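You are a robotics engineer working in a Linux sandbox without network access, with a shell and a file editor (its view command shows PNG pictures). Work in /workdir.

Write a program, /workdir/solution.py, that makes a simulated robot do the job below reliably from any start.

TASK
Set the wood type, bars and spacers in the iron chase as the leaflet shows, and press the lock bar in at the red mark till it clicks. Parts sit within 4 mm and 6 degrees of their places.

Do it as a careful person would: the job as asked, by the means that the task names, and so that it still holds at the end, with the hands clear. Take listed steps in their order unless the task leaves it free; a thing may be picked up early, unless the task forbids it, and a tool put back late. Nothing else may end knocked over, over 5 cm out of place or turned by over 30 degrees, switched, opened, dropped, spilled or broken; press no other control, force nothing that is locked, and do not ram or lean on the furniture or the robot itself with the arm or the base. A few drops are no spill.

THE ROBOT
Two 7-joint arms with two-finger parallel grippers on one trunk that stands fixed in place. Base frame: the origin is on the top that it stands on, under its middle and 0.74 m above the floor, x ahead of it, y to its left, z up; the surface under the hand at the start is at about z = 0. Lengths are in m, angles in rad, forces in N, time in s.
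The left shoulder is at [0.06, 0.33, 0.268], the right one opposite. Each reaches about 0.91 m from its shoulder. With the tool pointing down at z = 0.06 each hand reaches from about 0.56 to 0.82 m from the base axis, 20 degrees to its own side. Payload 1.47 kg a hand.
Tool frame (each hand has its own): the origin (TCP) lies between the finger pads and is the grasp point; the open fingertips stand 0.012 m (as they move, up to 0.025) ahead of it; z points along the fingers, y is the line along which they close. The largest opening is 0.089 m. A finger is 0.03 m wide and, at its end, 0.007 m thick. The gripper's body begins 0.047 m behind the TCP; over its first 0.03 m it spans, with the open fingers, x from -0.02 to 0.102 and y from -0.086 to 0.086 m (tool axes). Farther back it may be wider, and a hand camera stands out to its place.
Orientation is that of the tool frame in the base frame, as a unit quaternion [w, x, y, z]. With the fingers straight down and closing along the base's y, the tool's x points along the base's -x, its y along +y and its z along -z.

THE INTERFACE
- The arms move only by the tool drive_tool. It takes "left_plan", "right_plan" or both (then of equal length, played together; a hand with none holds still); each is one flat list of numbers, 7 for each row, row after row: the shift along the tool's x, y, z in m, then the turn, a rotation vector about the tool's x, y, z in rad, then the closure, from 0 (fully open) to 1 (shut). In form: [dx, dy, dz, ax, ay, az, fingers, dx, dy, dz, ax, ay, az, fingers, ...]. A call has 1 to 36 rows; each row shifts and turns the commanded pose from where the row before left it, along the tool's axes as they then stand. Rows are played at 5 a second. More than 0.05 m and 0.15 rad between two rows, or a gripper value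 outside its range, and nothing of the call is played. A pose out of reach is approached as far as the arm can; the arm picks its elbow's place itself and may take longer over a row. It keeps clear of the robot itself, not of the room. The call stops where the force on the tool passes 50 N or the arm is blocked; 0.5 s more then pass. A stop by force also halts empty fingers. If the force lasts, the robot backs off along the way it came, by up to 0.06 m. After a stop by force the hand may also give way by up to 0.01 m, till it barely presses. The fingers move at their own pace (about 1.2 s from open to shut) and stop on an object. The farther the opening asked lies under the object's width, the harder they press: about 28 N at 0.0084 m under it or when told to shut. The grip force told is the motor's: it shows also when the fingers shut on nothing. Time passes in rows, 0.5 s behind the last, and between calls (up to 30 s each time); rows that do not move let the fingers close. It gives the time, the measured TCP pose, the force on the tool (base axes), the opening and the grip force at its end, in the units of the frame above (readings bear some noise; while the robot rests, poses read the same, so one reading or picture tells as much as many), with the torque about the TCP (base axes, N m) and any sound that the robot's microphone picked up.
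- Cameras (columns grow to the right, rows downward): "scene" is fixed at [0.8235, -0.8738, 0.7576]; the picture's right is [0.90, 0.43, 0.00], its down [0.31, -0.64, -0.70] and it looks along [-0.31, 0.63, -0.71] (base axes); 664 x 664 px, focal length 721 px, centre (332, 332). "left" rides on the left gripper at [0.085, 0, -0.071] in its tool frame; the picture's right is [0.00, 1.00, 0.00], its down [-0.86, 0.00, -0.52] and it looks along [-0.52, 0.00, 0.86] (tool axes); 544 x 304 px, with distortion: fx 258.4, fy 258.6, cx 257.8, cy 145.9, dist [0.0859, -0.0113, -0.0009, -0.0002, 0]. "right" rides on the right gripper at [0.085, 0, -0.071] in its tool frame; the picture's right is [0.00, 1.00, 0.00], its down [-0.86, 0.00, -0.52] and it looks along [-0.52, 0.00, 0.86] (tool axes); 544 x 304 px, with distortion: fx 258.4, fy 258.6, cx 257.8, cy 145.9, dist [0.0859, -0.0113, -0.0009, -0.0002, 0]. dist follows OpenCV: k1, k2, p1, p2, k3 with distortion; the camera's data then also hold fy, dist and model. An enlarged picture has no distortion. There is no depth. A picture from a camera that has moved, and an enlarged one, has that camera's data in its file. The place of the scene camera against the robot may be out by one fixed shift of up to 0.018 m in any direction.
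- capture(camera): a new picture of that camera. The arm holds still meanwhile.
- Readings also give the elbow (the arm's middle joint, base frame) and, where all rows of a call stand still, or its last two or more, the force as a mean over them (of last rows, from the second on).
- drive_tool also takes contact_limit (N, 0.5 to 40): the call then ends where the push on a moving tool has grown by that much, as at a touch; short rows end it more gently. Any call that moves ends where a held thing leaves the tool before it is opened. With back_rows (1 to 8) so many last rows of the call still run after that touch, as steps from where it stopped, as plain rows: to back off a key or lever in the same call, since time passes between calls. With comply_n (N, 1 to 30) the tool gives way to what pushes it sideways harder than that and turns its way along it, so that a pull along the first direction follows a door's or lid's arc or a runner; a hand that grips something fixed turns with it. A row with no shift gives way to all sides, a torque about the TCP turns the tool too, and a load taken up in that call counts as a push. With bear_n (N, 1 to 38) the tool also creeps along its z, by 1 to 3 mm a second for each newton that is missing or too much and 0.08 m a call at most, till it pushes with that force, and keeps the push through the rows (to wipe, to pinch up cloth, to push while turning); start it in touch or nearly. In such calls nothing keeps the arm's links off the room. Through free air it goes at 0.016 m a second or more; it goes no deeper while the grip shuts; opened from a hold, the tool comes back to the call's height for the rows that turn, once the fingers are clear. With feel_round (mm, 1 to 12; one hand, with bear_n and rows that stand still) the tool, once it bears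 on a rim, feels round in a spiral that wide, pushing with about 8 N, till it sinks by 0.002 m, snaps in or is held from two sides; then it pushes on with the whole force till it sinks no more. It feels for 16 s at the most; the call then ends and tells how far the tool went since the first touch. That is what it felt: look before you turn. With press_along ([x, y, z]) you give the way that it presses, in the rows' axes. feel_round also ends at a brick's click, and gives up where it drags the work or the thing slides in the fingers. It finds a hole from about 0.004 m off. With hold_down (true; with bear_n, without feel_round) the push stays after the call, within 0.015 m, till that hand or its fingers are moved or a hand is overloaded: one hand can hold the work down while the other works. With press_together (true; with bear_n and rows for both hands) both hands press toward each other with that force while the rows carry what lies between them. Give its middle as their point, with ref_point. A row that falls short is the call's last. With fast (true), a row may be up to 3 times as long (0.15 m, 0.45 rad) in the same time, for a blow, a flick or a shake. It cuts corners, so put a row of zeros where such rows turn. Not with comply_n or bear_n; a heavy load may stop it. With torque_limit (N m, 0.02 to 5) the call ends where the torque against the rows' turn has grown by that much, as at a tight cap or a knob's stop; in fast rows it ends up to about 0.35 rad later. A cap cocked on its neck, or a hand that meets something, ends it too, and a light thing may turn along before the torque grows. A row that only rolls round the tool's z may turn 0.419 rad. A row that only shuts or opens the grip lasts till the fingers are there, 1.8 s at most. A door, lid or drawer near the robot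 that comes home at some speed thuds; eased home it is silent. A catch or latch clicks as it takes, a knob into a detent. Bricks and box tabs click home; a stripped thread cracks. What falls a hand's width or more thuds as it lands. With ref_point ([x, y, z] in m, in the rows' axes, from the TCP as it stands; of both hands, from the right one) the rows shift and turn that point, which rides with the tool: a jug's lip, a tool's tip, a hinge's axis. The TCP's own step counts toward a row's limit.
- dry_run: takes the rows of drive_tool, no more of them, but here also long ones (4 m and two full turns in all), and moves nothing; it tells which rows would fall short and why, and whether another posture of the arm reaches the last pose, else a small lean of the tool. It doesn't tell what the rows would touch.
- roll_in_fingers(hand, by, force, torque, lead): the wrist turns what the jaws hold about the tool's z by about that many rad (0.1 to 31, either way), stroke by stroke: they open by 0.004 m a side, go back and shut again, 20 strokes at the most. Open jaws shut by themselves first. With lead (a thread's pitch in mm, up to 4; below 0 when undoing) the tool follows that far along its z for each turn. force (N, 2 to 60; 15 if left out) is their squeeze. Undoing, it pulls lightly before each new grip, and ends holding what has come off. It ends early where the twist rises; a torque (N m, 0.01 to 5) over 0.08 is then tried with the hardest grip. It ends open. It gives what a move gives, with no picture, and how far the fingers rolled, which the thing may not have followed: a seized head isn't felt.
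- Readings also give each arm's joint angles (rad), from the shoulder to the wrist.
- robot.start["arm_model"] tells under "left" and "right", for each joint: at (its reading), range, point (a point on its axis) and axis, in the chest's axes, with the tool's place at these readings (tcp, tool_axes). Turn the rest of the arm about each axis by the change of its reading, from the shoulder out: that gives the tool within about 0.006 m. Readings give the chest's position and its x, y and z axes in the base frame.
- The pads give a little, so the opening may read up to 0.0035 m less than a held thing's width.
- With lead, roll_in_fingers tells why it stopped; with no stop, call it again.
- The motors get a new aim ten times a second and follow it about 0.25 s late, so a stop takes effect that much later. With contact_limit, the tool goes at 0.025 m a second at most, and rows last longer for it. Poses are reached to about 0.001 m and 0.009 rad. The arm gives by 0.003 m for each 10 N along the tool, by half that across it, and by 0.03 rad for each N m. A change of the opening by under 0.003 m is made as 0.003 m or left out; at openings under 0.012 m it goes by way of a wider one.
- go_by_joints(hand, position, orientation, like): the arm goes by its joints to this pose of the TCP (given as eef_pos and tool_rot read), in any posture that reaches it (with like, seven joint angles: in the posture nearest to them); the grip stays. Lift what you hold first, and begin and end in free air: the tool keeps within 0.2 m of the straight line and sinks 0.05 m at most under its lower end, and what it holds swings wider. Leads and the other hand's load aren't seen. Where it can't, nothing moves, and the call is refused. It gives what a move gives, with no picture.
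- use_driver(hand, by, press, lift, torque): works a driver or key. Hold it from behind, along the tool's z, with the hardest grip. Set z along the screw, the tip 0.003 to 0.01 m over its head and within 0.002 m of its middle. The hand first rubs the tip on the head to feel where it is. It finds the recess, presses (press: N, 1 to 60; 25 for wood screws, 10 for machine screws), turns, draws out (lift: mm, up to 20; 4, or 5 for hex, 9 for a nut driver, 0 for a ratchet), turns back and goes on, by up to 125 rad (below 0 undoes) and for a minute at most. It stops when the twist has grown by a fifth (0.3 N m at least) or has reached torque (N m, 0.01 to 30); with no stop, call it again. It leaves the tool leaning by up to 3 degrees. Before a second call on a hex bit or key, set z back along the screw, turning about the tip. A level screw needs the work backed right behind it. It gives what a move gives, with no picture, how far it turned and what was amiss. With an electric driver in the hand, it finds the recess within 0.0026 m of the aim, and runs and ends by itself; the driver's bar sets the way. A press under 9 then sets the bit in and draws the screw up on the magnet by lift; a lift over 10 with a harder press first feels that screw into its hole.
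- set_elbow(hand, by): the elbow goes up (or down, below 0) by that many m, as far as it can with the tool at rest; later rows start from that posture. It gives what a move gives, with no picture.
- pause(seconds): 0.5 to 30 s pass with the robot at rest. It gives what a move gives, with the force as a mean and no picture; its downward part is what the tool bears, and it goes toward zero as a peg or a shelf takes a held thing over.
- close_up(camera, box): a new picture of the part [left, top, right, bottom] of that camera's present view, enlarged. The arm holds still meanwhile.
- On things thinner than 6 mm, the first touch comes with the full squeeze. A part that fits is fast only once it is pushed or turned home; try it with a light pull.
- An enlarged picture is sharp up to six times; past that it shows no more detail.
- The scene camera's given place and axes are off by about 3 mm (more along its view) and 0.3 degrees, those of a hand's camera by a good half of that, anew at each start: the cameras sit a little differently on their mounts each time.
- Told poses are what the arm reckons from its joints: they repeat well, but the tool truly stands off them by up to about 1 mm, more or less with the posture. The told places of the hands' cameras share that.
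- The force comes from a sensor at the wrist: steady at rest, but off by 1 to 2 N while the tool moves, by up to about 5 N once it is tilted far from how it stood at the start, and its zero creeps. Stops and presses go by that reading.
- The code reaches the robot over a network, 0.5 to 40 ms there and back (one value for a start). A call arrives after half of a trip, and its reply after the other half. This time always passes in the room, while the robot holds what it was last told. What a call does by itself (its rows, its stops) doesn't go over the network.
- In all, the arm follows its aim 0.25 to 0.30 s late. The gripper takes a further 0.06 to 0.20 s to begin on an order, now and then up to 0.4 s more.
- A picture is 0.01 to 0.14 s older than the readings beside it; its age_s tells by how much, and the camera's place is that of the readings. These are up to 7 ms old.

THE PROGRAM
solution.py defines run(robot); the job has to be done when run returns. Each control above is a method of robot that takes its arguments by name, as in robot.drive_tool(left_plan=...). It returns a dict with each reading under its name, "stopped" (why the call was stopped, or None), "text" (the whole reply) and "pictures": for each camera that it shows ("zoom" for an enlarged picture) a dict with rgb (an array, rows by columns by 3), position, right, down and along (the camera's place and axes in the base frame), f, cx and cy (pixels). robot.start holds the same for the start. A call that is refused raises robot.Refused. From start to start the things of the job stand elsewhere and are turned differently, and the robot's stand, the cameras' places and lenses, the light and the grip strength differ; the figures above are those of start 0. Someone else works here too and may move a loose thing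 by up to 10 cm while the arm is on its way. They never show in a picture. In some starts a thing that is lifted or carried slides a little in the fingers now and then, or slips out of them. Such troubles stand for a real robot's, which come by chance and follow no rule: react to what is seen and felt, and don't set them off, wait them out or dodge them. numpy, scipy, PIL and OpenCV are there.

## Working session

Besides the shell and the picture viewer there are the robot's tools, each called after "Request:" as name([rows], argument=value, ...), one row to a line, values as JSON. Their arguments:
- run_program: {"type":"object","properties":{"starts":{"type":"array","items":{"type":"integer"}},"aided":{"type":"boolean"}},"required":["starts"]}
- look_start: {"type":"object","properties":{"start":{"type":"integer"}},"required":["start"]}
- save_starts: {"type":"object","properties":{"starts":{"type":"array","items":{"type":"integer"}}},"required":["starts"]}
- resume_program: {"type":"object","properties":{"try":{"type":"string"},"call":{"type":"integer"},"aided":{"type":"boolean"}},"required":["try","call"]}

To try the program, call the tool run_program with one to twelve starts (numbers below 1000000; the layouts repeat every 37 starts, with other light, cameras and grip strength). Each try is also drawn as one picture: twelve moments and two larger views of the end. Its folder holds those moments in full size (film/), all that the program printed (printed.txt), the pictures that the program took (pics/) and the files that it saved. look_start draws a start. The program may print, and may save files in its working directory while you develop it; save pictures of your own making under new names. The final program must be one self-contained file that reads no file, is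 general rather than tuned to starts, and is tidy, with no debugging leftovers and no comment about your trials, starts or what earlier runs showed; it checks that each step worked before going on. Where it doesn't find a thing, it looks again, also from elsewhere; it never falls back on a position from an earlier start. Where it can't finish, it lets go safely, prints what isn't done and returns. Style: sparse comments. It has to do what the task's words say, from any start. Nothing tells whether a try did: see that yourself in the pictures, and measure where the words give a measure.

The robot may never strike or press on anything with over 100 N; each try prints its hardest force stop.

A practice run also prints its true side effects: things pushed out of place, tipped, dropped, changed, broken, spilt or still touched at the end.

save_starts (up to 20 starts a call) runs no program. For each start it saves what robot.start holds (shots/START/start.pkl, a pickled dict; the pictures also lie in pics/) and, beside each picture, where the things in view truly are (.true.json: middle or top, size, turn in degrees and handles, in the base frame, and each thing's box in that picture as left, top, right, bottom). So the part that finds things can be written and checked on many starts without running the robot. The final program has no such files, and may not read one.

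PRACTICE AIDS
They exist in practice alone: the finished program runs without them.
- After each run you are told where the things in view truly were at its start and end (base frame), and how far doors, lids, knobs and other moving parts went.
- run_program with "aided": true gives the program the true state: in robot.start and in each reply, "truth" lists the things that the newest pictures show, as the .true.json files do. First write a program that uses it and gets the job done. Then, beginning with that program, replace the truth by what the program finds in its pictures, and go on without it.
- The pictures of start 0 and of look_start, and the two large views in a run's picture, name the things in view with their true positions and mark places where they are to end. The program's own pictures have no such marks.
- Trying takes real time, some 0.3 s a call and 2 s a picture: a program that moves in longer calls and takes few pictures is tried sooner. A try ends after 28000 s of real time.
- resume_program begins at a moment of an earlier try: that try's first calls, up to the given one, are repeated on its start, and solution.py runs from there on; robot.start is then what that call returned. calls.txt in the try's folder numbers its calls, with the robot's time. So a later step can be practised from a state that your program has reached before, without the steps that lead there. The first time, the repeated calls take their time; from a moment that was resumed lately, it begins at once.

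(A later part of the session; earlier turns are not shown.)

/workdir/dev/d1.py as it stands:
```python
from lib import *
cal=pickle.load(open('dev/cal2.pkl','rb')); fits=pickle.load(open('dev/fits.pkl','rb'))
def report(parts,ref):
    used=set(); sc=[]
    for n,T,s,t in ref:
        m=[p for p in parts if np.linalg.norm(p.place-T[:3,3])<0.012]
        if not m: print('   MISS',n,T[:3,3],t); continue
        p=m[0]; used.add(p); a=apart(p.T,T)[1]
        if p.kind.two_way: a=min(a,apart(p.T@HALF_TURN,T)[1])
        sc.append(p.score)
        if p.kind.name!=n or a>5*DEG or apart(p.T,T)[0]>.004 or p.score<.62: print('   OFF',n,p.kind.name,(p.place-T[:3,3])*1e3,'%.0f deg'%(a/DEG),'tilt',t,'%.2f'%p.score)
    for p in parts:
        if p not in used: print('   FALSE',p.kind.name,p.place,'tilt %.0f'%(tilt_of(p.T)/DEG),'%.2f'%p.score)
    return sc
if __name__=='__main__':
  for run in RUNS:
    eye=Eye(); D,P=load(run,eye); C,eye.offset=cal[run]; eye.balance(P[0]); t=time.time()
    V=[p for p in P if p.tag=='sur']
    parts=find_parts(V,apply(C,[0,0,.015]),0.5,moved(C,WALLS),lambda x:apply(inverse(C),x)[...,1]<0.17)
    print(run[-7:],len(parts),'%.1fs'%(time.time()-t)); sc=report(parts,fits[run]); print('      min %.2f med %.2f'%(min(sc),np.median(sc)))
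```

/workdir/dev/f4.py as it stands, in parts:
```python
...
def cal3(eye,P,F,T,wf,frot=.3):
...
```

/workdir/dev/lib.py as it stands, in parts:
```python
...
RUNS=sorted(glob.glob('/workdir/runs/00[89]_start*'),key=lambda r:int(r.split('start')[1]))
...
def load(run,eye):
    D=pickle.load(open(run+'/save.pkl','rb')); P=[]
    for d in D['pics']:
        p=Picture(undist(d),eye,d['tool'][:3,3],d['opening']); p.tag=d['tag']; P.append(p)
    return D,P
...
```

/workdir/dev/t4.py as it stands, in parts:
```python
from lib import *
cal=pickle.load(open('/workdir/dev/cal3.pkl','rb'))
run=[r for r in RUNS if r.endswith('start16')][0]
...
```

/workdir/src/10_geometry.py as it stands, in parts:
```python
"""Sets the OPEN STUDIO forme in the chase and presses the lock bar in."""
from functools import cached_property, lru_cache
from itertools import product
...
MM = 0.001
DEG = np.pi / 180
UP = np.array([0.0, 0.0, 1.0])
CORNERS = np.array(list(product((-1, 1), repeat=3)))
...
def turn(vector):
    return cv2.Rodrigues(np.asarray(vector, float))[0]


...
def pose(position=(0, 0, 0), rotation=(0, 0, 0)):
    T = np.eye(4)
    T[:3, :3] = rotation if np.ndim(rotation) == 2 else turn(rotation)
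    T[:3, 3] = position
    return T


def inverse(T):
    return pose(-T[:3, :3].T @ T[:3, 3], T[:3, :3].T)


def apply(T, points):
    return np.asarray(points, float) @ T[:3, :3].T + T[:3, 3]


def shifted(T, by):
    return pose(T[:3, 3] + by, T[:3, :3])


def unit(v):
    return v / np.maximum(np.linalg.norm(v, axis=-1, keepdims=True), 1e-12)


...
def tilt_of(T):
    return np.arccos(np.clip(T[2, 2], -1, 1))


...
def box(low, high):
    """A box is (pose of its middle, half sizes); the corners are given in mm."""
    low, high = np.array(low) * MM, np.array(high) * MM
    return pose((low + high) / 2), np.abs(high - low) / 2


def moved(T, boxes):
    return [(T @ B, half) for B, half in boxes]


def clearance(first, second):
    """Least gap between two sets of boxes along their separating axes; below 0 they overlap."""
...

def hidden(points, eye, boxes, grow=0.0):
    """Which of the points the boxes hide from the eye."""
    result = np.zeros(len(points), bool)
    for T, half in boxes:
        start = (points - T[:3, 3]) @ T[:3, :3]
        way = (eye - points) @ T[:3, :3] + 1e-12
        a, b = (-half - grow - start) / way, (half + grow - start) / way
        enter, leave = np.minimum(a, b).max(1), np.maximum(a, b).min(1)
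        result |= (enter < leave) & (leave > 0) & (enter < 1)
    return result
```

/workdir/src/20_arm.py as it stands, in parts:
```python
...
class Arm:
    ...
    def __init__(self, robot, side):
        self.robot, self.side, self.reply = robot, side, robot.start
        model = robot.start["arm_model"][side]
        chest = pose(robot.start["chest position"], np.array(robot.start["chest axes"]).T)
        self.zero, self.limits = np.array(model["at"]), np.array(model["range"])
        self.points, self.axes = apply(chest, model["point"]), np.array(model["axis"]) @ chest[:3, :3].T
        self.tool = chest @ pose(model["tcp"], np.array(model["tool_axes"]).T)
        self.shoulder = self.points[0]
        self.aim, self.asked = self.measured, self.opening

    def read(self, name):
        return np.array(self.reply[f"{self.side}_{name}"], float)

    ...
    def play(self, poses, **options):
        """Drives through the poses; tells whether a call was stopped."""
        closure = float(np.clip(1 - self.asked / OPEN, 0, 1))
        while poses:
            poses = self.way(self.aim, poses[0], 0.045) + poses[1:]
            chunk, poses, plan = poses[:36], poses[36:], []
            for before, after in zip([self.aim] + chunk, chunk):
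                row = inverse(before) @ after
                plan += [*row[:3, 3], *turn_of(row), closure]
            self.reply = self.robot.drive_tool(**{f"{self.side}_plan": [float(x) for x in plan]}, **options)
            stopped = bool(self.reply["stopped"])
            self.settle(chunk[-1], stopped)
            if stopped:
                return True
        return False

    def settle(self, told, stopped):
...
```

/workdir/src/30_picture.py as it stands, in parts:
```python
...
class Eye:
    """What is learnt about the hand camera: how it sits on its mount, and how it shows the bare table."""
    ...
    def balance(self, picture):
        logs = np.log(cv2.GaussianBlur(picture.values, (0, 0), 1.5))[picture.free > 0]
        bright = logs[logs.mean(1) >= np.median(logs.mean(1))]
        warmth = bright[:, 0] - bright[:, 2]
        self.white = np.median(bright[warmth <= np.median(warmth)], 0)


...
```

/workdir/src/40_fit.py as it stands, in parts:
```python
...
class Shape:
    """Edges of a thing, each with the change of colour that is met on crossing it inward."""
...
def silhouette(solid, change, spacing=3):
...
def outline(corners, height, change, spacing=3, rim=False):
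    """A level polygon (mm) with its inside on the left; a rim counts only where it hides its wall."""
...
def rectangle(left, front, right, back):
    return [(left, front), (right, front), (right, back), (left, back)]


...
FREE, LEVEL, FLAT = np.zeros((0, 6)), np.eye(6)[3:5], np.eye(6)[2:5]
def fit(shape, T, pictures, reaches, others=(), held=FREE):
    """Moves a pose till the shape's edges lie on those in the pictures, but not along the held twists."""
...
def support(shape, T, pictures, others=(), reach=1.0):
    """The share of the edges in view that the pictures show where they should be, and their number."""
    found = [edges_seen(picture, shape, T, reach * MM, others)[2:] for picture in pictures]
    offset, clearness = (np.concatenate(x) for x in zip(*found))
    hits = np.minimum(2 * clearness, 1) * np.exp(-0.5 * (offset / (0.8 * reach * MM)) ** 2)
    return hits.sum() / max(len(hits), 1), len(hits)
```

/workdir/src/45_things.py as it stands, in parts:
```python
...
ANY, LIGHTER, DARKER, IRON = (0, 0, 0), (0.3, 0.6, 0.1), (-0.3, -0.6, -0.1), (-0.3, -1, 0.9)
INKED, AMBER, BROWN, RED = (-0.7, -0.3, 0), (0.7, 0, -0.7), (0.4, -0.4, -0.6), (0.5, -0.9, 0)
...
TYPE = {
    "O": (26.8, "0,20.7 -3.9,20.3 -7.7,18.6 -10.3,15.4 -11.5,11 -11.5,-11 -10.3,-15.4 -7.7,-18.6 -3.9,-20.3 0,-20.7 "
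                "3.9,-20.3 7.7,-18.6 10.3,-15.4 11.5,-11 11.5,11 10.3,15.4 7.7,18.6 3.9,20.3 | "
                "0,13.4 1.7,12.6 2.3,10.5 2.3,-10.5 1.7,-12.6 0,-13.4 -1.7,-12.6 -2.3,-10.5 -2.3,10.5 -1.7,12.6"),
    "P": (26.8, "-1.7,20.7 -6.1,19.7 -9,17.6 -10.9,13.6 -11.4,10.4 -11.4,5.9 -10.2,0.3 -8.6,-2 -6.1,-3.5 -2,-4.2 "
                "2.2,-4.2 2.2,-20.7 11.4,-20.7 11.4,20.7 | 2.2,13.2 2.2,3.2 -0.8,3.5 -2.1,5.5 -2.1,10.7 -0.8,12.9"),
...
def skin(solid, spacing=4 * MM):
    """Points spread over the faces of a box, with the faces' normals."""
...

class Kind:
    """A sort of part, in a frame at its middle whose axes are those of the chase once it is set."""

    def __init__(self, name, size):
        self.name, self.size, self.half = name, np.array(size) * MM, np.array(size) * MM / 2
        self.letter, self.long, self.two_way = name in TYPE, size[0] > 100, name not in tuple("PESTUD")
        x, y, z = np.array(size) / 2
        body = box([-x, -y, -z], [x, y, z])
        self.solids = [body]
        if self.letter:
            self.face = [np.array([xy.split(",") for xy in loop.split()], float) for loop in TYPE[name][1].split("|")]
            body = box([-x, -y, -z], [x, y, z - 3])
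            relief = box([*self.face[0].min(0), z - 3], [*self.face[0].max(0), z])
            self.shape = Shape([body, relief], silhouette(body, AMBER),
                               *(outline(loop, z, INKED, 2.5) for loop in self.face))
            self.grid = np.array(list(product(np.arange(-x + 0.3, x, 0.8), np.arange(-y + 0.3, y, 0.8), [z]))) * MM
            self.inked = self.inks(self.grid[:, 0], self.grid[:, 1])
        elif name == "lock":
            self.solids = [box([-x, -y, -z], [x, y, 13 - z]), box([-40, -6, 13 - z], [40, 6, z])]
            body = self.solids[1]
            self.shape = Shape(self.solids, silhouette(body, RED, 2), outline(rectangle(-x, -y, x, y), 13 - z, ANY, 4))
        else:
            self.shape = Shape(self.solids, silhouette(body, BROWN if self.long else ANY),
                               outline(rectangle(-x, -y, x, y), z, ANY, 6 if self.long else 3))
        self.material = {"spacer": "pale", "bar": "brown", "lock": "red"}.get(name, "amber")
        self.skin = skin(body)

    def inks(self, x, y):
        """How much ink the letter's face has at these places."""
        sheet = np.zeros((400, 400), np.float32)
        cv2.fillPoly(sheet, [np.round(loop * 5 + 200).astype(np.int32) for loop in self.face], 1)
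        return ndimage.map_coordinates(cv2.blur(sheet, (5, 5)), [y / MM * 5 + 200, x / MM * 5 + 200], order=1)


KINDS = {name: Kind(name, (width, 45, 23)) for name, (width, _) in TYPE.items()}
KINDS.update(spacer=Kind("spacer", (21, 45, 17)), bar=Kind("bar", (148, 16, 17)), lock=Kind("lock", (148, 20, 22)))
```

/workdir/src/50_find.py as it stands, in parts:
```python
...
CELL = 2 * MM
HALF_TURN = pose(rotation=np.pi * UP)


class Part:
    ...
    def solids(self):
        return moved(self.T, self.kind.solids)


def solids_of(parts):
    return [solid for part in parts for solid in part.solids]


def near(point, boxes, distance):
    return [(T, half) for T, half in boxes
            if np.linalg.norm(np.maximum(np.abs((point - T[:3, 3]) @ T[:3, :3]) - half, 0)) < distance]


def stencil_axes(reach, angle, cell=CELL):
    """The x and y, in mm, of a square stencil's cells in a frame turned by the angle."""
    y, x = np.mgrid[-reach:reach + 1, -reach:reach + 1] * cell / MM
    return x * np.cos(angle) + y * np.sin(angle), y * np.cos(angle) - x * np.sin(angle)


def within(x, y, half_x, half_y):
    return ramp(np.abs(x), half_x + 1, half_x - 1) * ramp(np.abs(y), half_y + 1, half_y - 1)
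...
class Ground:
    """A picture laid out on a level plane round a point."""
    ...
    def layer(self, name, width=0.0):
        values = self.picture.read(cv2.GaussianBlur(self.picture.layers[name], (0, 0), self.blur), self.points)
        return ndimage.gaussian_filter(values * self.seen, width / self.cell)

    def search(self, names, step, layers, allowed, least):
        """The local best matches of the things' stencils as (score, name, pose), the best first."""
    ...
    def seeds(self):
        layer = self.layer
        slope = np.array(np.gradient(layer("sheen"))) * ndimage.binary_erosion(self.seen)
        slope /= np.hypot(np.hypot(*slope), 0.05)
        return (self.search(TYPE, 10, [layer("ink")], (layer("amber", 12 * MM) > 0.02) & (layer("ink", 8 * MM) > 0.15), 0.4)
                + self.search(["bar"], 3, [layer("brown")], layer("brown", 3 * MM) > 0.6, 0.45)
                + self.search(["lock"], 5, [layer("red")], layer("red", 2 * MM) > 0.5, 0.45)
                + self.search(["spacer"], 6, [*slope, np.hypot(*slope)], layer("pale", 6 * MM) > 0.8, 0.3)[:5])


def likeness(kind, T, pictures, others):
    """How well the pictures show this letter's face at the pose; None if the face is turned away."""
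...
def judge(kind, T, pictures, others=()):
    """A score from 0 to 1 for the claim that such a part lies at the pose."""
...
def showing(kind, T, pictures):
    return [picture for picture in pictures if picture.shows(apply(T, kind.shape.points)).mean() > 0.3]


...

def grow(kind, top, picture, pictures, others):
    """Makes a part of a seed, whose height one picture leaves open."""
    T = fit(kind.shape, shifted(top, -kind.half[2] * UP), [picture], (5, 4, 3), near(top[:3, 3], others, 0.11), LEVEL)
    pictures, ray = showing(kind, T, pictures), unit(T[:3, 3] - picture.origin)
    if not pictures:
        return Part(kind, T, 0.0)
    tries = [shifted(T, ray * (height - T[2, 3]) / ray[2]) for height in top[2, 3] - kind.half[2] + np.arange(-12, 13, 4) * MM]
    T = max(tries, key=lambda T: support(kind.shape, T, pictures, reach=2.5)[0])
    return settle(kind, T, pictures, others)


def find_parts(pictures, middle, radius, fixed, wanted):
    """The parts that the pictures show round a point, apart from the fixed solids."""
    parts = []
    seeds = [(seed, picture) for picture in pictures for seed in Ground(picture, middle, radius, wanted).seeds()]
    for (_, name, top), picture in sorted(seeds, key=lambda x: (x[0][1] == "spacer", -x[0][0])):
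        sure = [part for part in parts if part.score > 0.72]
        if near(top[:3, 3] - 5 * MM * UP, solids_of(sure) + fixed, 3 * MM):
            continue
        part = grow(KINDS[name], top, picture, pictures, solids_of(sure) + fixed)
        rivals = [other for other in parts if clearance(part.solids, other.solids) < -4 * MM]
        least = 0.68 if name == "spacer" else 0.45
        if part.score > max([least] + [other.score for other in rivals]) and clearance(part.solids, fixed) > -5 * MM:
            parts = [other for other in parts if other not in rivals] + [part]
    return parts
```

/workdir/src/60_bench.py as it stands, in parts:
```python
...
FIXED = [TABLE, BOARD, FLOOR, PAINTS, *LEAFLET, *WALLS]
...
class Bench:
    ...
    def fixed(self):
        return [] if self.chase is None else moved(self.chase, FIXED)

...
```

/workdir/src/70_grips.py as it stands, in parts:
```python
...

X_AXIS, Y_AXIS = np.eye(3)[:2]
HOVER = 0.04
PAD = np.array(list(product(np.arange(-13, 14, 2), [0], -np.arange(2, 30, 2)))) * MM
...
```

```bash
cd /workdir; cp -r src dev/src_v1; python3 - <<'EOF'
import re
def sub(f,a,b,n=1):
    s=open(f).read(); assert s.count(a)>=1,(f,a); assert n==0 or s.count(a)==n,(f,a,s.count(a)); open(f,'w').write(s.replace(a,b))
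# geometry
sub('src/10_geometry.py','UP = np.array([0.0, 0.0, 1.0])','X_AXIS, Y_AXIS, UP = np.eye(3)')
sub('src/70_grips.py','X_AXIS, Y_AXIS = np.eye(3)[:2]\n','')
sub('src/10_geometry.py','''def hidden(points''','''def near(point, boxes, distance):
    return [(T, half) for T, half in boxes
            if np.linalg.norm(np.maximum(np.abs((point - T[:3, 3]) @ T[:3, :3]) - half, 0)) < distance]


def ground_under(point, boxes):
    """The highest top of the level boxes over or under a point."""
    return max(T[2, 3] + half[2] for T, half in boxes
               if T[2, 2] > 0.99 and np.all((np.abs((point - T[:3, 3]) @ T[:3, :3]) < half)[:2]))


def hidden(points''')
# arm
sub('src/20_arm.py','self.aim, self.asked = self.measured, self.opening','self.aim, self.asked, self.clicks = self.measured, self.opening, 0')
sub('src/20_arm.py','''            stopped = bool(self.reply["stopped"])
            self.settle(chunk''','''            stopped = bool(self.reply["stopped"])
            self.clicks += bool(re.search(r"heard:.*(snap|click)", self.reply["text"]))
            self.settle(chunk''')
sub('src/10_geometry.py','from functools','import re\nfrom collections import Counter\nfrom functools')
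# things
s=open('src/45_things.py').read()
i=s.index('class Kind:')
s=s[:i]+'''class Kind:
    """A sort of part, in a frame at its middle whose axes are those of the chase once it is set."""

    def __init__(self, name, size):
        self.name, self.size, self.half = name, np.array(size) * MM, np.array(size) * MM / 2
        self.letter, self.long, self.two_way = name in TYPE, size[0] > 100, name not in tuple("PESTUD")
        self.material = {"spacer": "pale", "bar": "brown", "lock": "red"}.get(name, "amber")
        x, y, z = np.array(size) / 2
        self.solids = [box([-x, -y, -z], [x, y, z])]
        body = box([-x, -y, -z], [x, y, z - 3 * (self.material == "amber")])
        if self.letter:
            self.face = [np.array([xy.split(",") for xy in loop.split()], float) for loop in TYPE[name][1].split("|")]
            relief = box([*self.face[0].min(0), z - 3], [*self.face[0].max(0), z])
            edges = [outline(loop, z, INKED, 2.5) for loop in self.face]
            self.shape, self.top = Shape([body, relief], silhouette(body, AMBER), *edges), Shape([body, relief], *edges)
            self.grid = np.array(list(product(np.arange(-x + 0.3, x, 0.8), np.arange(-y + 0.3, y, 0.8), [z]))) * MM
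            self.inked = self.inks(self.grid[:, 0], self.grid[:, 1])
        elif name == "block":
            self.shape = Shape([body], silhouette(body, AMBER, 2))
        elif name == "lock":
            self.solids = [box([-x, -y, -z], [x, y, 13 - z]), box([-40, -6, 13 - z], [40, 6, z])]
            body = self.solids[1]
            self.shape = self.top = Shape(self.solids, silhouette(body, RED, 2),
                                          outline(rectangle(-x, -y, x, y), 13 - z, ANY, 4))
        else:
            self.shape = self.top = Shape(self.solids, silhouette(body, BROWN if self.long else ANY),
                                          outline(rectangle(-x, -y, x, y), z, ANY, 6 if self.long else 3))
        self.skin = skin(body)

    def inks(self, x, y):
        """How much ink the letter's face has at these places."""
        sheet = np.zeros((400, 400), np.float32)
        cv2.fillPoly(sheet, [np.round(loop * 5 + 200).astype(np.int32) for loop in self.face], 1)
        return ndimage.map_coordinates(cv2.blur(sheet, (5, 5)), [y / MM * 5 + 200, x / MM * 5 + 200], order=1)


KINDS = {name: Kind(name, (width, 45, 23)) for name, (width, _) in TYPE.items()}
KINDS.update(spacer=Kind("spacer", (21, 45, 17)), bar=Kind("bar", (148, 16, 17)), lock=Kind("lock", (148, 20, 22)))
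# Type whose face is not in sight, with the letter that is as wide.
BLOCKS = {Kind("block", (TYPE[name][0], 45, 23)): KINDS[name] for name in "OEI"}
'''
open('src/45_things.py','w').write(s)
# find
f='src/50_find.py'
sub(f,'''def near(point, boxes, distance):
    return [(T, half) for T, half in boxes
            if np.linalg.norm(np.maximum(np.abs((point - T[:3, 3]) @ T[:3, :3]) - half, 0)) < distance]


''','')
sub(f,'''HALF_TURN = pose(rotation=np.pi * UP)
''','''HALF_TURN = pose(rotation=np.pi * UP)
ON_SIDE, ON_END, FACE_DOWN = (pose(rotation=np.pi / 2 * axis) for axis in (Y_AXIS, X_AXIS, 2 * Y_AXIS))
''')
sub(f,'''        return moved(self.T, self.kind.solids)

''','''        return moved(self.T, self.kind.solids)

    @property
    def toppled(self):
        return tilt_of(self.T) > 35 * DEG

''')
sub(f,'''                + self.search(["spacer"], 6,''','''                + self.search(["block"], 15, [layer("amber")], layer("amber", 4 * MM) > 0.75, 0.35)
                + self.search(["spacer"], 6,''')
s=open(f).read(); i=s.index('def grow(')
s=s[:i]+'''def grow(kind, top, picture, pictures, others):
    """Makes a part of a seed, whose height one picture leaves open."""
    T = shifted(top, -(np.abs(top[2, :3]) @ kind.half) * UP)
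    heights = T[2, 3] + np.arange(-12, 13, 4) * MM
    T = fit(kind.shape, T, [picture], (5, 4, 3), near(top[:3, 3], others, 0.11), LEVEL)
    pictures, ray = showing(kind, T, pictures), unit(T[:3, 3] - picture.origin)
    if not pictures:
        return Part(kind, T, 0.0)
    tries = [shifted(T, ray * (height - T[2, 3]) / ray[2]) for height in heights]
    T = max(tries, key=lambda T: support(kind.shape, T, pictures, reach=2.5)[0])
    return settle(kind, T, pictures, others)


def tumbled(top, picture, pictures, others):
    """Makes a part of bare wood: type with its face to the side where that is seen, else to a hidden side."""
    ray, guesses = unit(top[:3, 3] - picture.origin), []
    ground, others = ground_under(top[:3, 3], others), near(top[:3, 3], others, 0.11)
    for kind, rest, spin in product(BLOCKS, (ON_SIDE, ON_END, FACE_DOWN), (0, np.pi / 2)):
        T = top @ pose(rotation=spin * UP) @ rest
        T = shifted(T, ray * (ground + np.abs(T[2, :3]) @ kind.half - T[2, 3]) / ray[2])
        T = fit(kind.shape, T, pictures, (7, 5, 3, 2, 1.5), others, FLAT)
        guesses.append(Part(kind, T, support(kind.shape, T, pictures, others, 1.5)[0]))
    guesses.sort(key=lambda guess: -guess.score)
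    block = max([guesses[0]] + [settle(guess.kind, guess.T, pictures, others) for guess in guesses[:3]],
                key=lambda guess: judge(guess.kind, guess.T, pictures, others) + 0.1 * (guess is guesses[0]))
    ways = [block.T, block.T @ pose([0, 0, -3 * MM]) @ FACE_DOWN]
    ways.sort(key=lambda T: max(unit(picture.origin - T[:3, 3]) @ T[:3, 2] for picture in pictures))
    letter = settle(BLOCKS[block.kind], ways[1], pictures, others, (2, 1.5, 1))
    if (likeness(letter.kind, letter.T, pictures, others) or 0) > 0.55:
        return letter
    return Part(block.kind, ways[0], 0.9 * judge(block.kind, ways[0], pictures, others))


def laid_flat(part, pictures, fixed):
    """The part lying flat on what is under it, or None if the pictures do not bear that out."""
    T, kind = part.T, part.kind
    axis = np.abs(T[2, :3]).argmax()
    up, rise = T[:3, axis] * np.sign(T[2, axis]), ground_under(part.place, fixed) + kind.half[axis] - T[2, 3]
    if abs(rise) > 6 * MM or up[2] < np.cos(14 * DEG):
        return None
    T = pose(part.place + rise * UP, turn(unit(np.cross(up, UP)) * np.arccos(min(up[2], 1))) @ T[:3, :3])
    T = fit(kind.shape, T, pictures, (3, 2, 1.5, 1, 1), near(part.place, fixed, 0.11), FLAT)
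    flat = Part(kind, T, judge(kind, T, pictures, fixed))
    return flat if flat.score > part.score - 0.18 and clearance(flat.solids, fixed) > -2.5 * MM else None


def part_of(name, top, picture, pictures, fixed, others):
    """The part that a seed stands for, or None."""
    if name == "block":
        part = tumbled(top, picture, pictures, fixed + others)
    else:
        part = grow(KINDS[name], top, picture, pictures, fixed + others)
    if name == "spacer" and part.score < 0.8:
        part = max(part, grow(part.kind, top @ ON_SIDE, picture, pictures, fixed + others), key=lambda x: x.score)
    if part.score < 0.45 or clearance(part.solids, fixed) < -5 * MM:
        return None
    flat = laid_flat(part, showing(part.kind, part.T, pictures), fixed)
    # Grain and paint on the board look much like a spacer's edges, so a spacer has to be plain to see.
    if name == "spacer":
        return flat if flat and flat.score > 0.7 else part if part.score > 0.85 else None
    return flat or part


def find_parts(pictures, middle, radius, fixed, wanted):
    """The parts that the pictures show round a point, apart from the fixed solids."""
    parts = []
    seeds = [(seed, picture) for picture in pictures for seed in Ground(picture, middle, radius, wanted).seeds()]
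    seeds.sort(key=lambda x: (x[0][1] == "spacer", x[0][1] == "block", -x[0][0]))
    for (_, name, top), picture in seeds:
        known = solids_of(part for part in parts if part.score > (0.5 if name == "block" else 0.68))
        way_down = [top[:3, 3] + way * unit(top[:3, 3] - picture.origin) for way in (0, 0.01, 0.02)]
        if name == "block" and hidden(np.array(way_down), picture.origin, known + fixed[2:], 2 * MM).any():
            continue
        if near(top[:3, 3] - 5 * MM * UP, known + fixed, 3 * MM):
            continue
        part = part_of(name, top, picture, pictures, fixed, known)
        rivals = [other for other in parts if part and clearance(part.solids, other.solids) < -4 * MM]
        if part and all(part.score > other.score for other in rivals):
            parts = [other for other in parts if other not in rivals] + [part]
    return parts
'''
open(f,'w').write(s)
EOF
cat > dev/t6.py <<'EOF'
from lib import *
cal=pickle.load(open('/workdir/dev/cal3.pkl','rb')); fits=pickle.load(open('/workdir/dev/fits.pkl','rb'))
from d1 import report
_t=tumbled; CNT=[0]
import lib
def tt(*a):
    CNT[0]+=1; return _t(*a)
lib.tumbled=tt
for run in RUNS:
    eye=Eye(); D,P=load(run,eye); C,eye.offset=cal[run]; eye.balance(P[0]); t=time.time(); CNT[0]=0
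    V=[p for p in P if p.tag=='sur']
    parts=find_parts(V,apply(C,[0,0,.015]),0.5,moved(C,FIXED),lambda x:apply(inverse(C),x)[...,1]<0.2)
    print(run[-7:],len(parts),'%.1fs'%(time.time()-t),'blocks',CNT[0]); sc=report(parts,fits[run]); print('      min %.2f med %.2f'%(min(sc),np.median(sc)))
    for p in parts:
        if p.toppled: print('     toppled',p.kind.name,p.kind.size,p.place,p.T[:3,2],p.score)
EOF
sed -i "s#dev/cal2.pkl#/workdir/dev/cal3.pkl#; s#'dev/fits.pkl'#'/workdir/dev/fits.pkl'#" dev/d1.py; cd dev; python3 t6.py
```

```text
_start0 16 5.7s blocks 0
      min 0.70 med 0.77
_start1 16 6.1s blocks 0
   OFF lock lock [-1.1   0.17  4.7 ] 3 deg tilt 11 0.74
      min 0.66 med 0.78
_start3 16 6.2s blocks 0
   OFF bar bar [ 0.53  2.02 -8.08] 7 deg tilt 0 0.73
      min 0.69 med 0.78
_start4 16 6.4s blocks 0
      min 0.68 med 0.77
_start6 15 5.9s blocks 0
   MISS O [ 0.86 -0.5   0.02] 0
      min 0.66 med 0.76
_start7 16 6.1s blocks 0
      min 0.70 med 0.79
_start8 16 5.9s blocks 0
   OFF O O [-5.32 -2.06  8.99] 10 deg tilt 19 0.90
   OFF lock lock [-2.29  0.33  7.17] 2 deg tilt 16 0.76
      min 0.74 med 0.80
start10 16 7.6s blocks 0
   OFF T T [-1.09  0.78 -4.02] 2 deg tilt 0 0.73
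      min 0.65 med 0.71
start12 16 6.1s blocks 1
   MISS O [ 0.89 -0.46  0.02] 21
   FALSE block [ 0.87 -0.48  0.03] tilt 90 0.39
      min 0.69 med 0.76
     toppled block [0.01 0.04 0.02] [ 0.87 -0.48  0.03] [ 0.72 -0.69  0.  ] 0.390316922679442
start16 16 6.9s blocks 1
   OFF O O [ 1.22  0.82 -3.22] 1 deg tilt 0 0.60
   OFF N N [ 0.4   0.01 -1.9 ] 1 deg tilt 0 0.62
   OFF T T [ 0.48  1.95 -4.71] 2 deg tilt 0 0.76
   OFF U block [-0.72  1.81  0.72] 101 deg tilt 90 0.71
   OFF lock lock [ 0.22  0.08 -4.03] 2 deg tilt 0 0.73
      min 0.60 med 0.77
     toppled block [0.03 0.04 0.02] [ 0.22 -0.02  0.01] [-0.54  0.84 -0.  ] 0.7071544142507573
start17 16 6.0s blocks 0
   OFF T T [-1.88  1.68 -3.11] 1 deg tilt 0 0.82
   OFF lock lock [-1.47  0.46 -3.78] 2 deg tilt 0 0.76
      min 0.74 med 0.79
```

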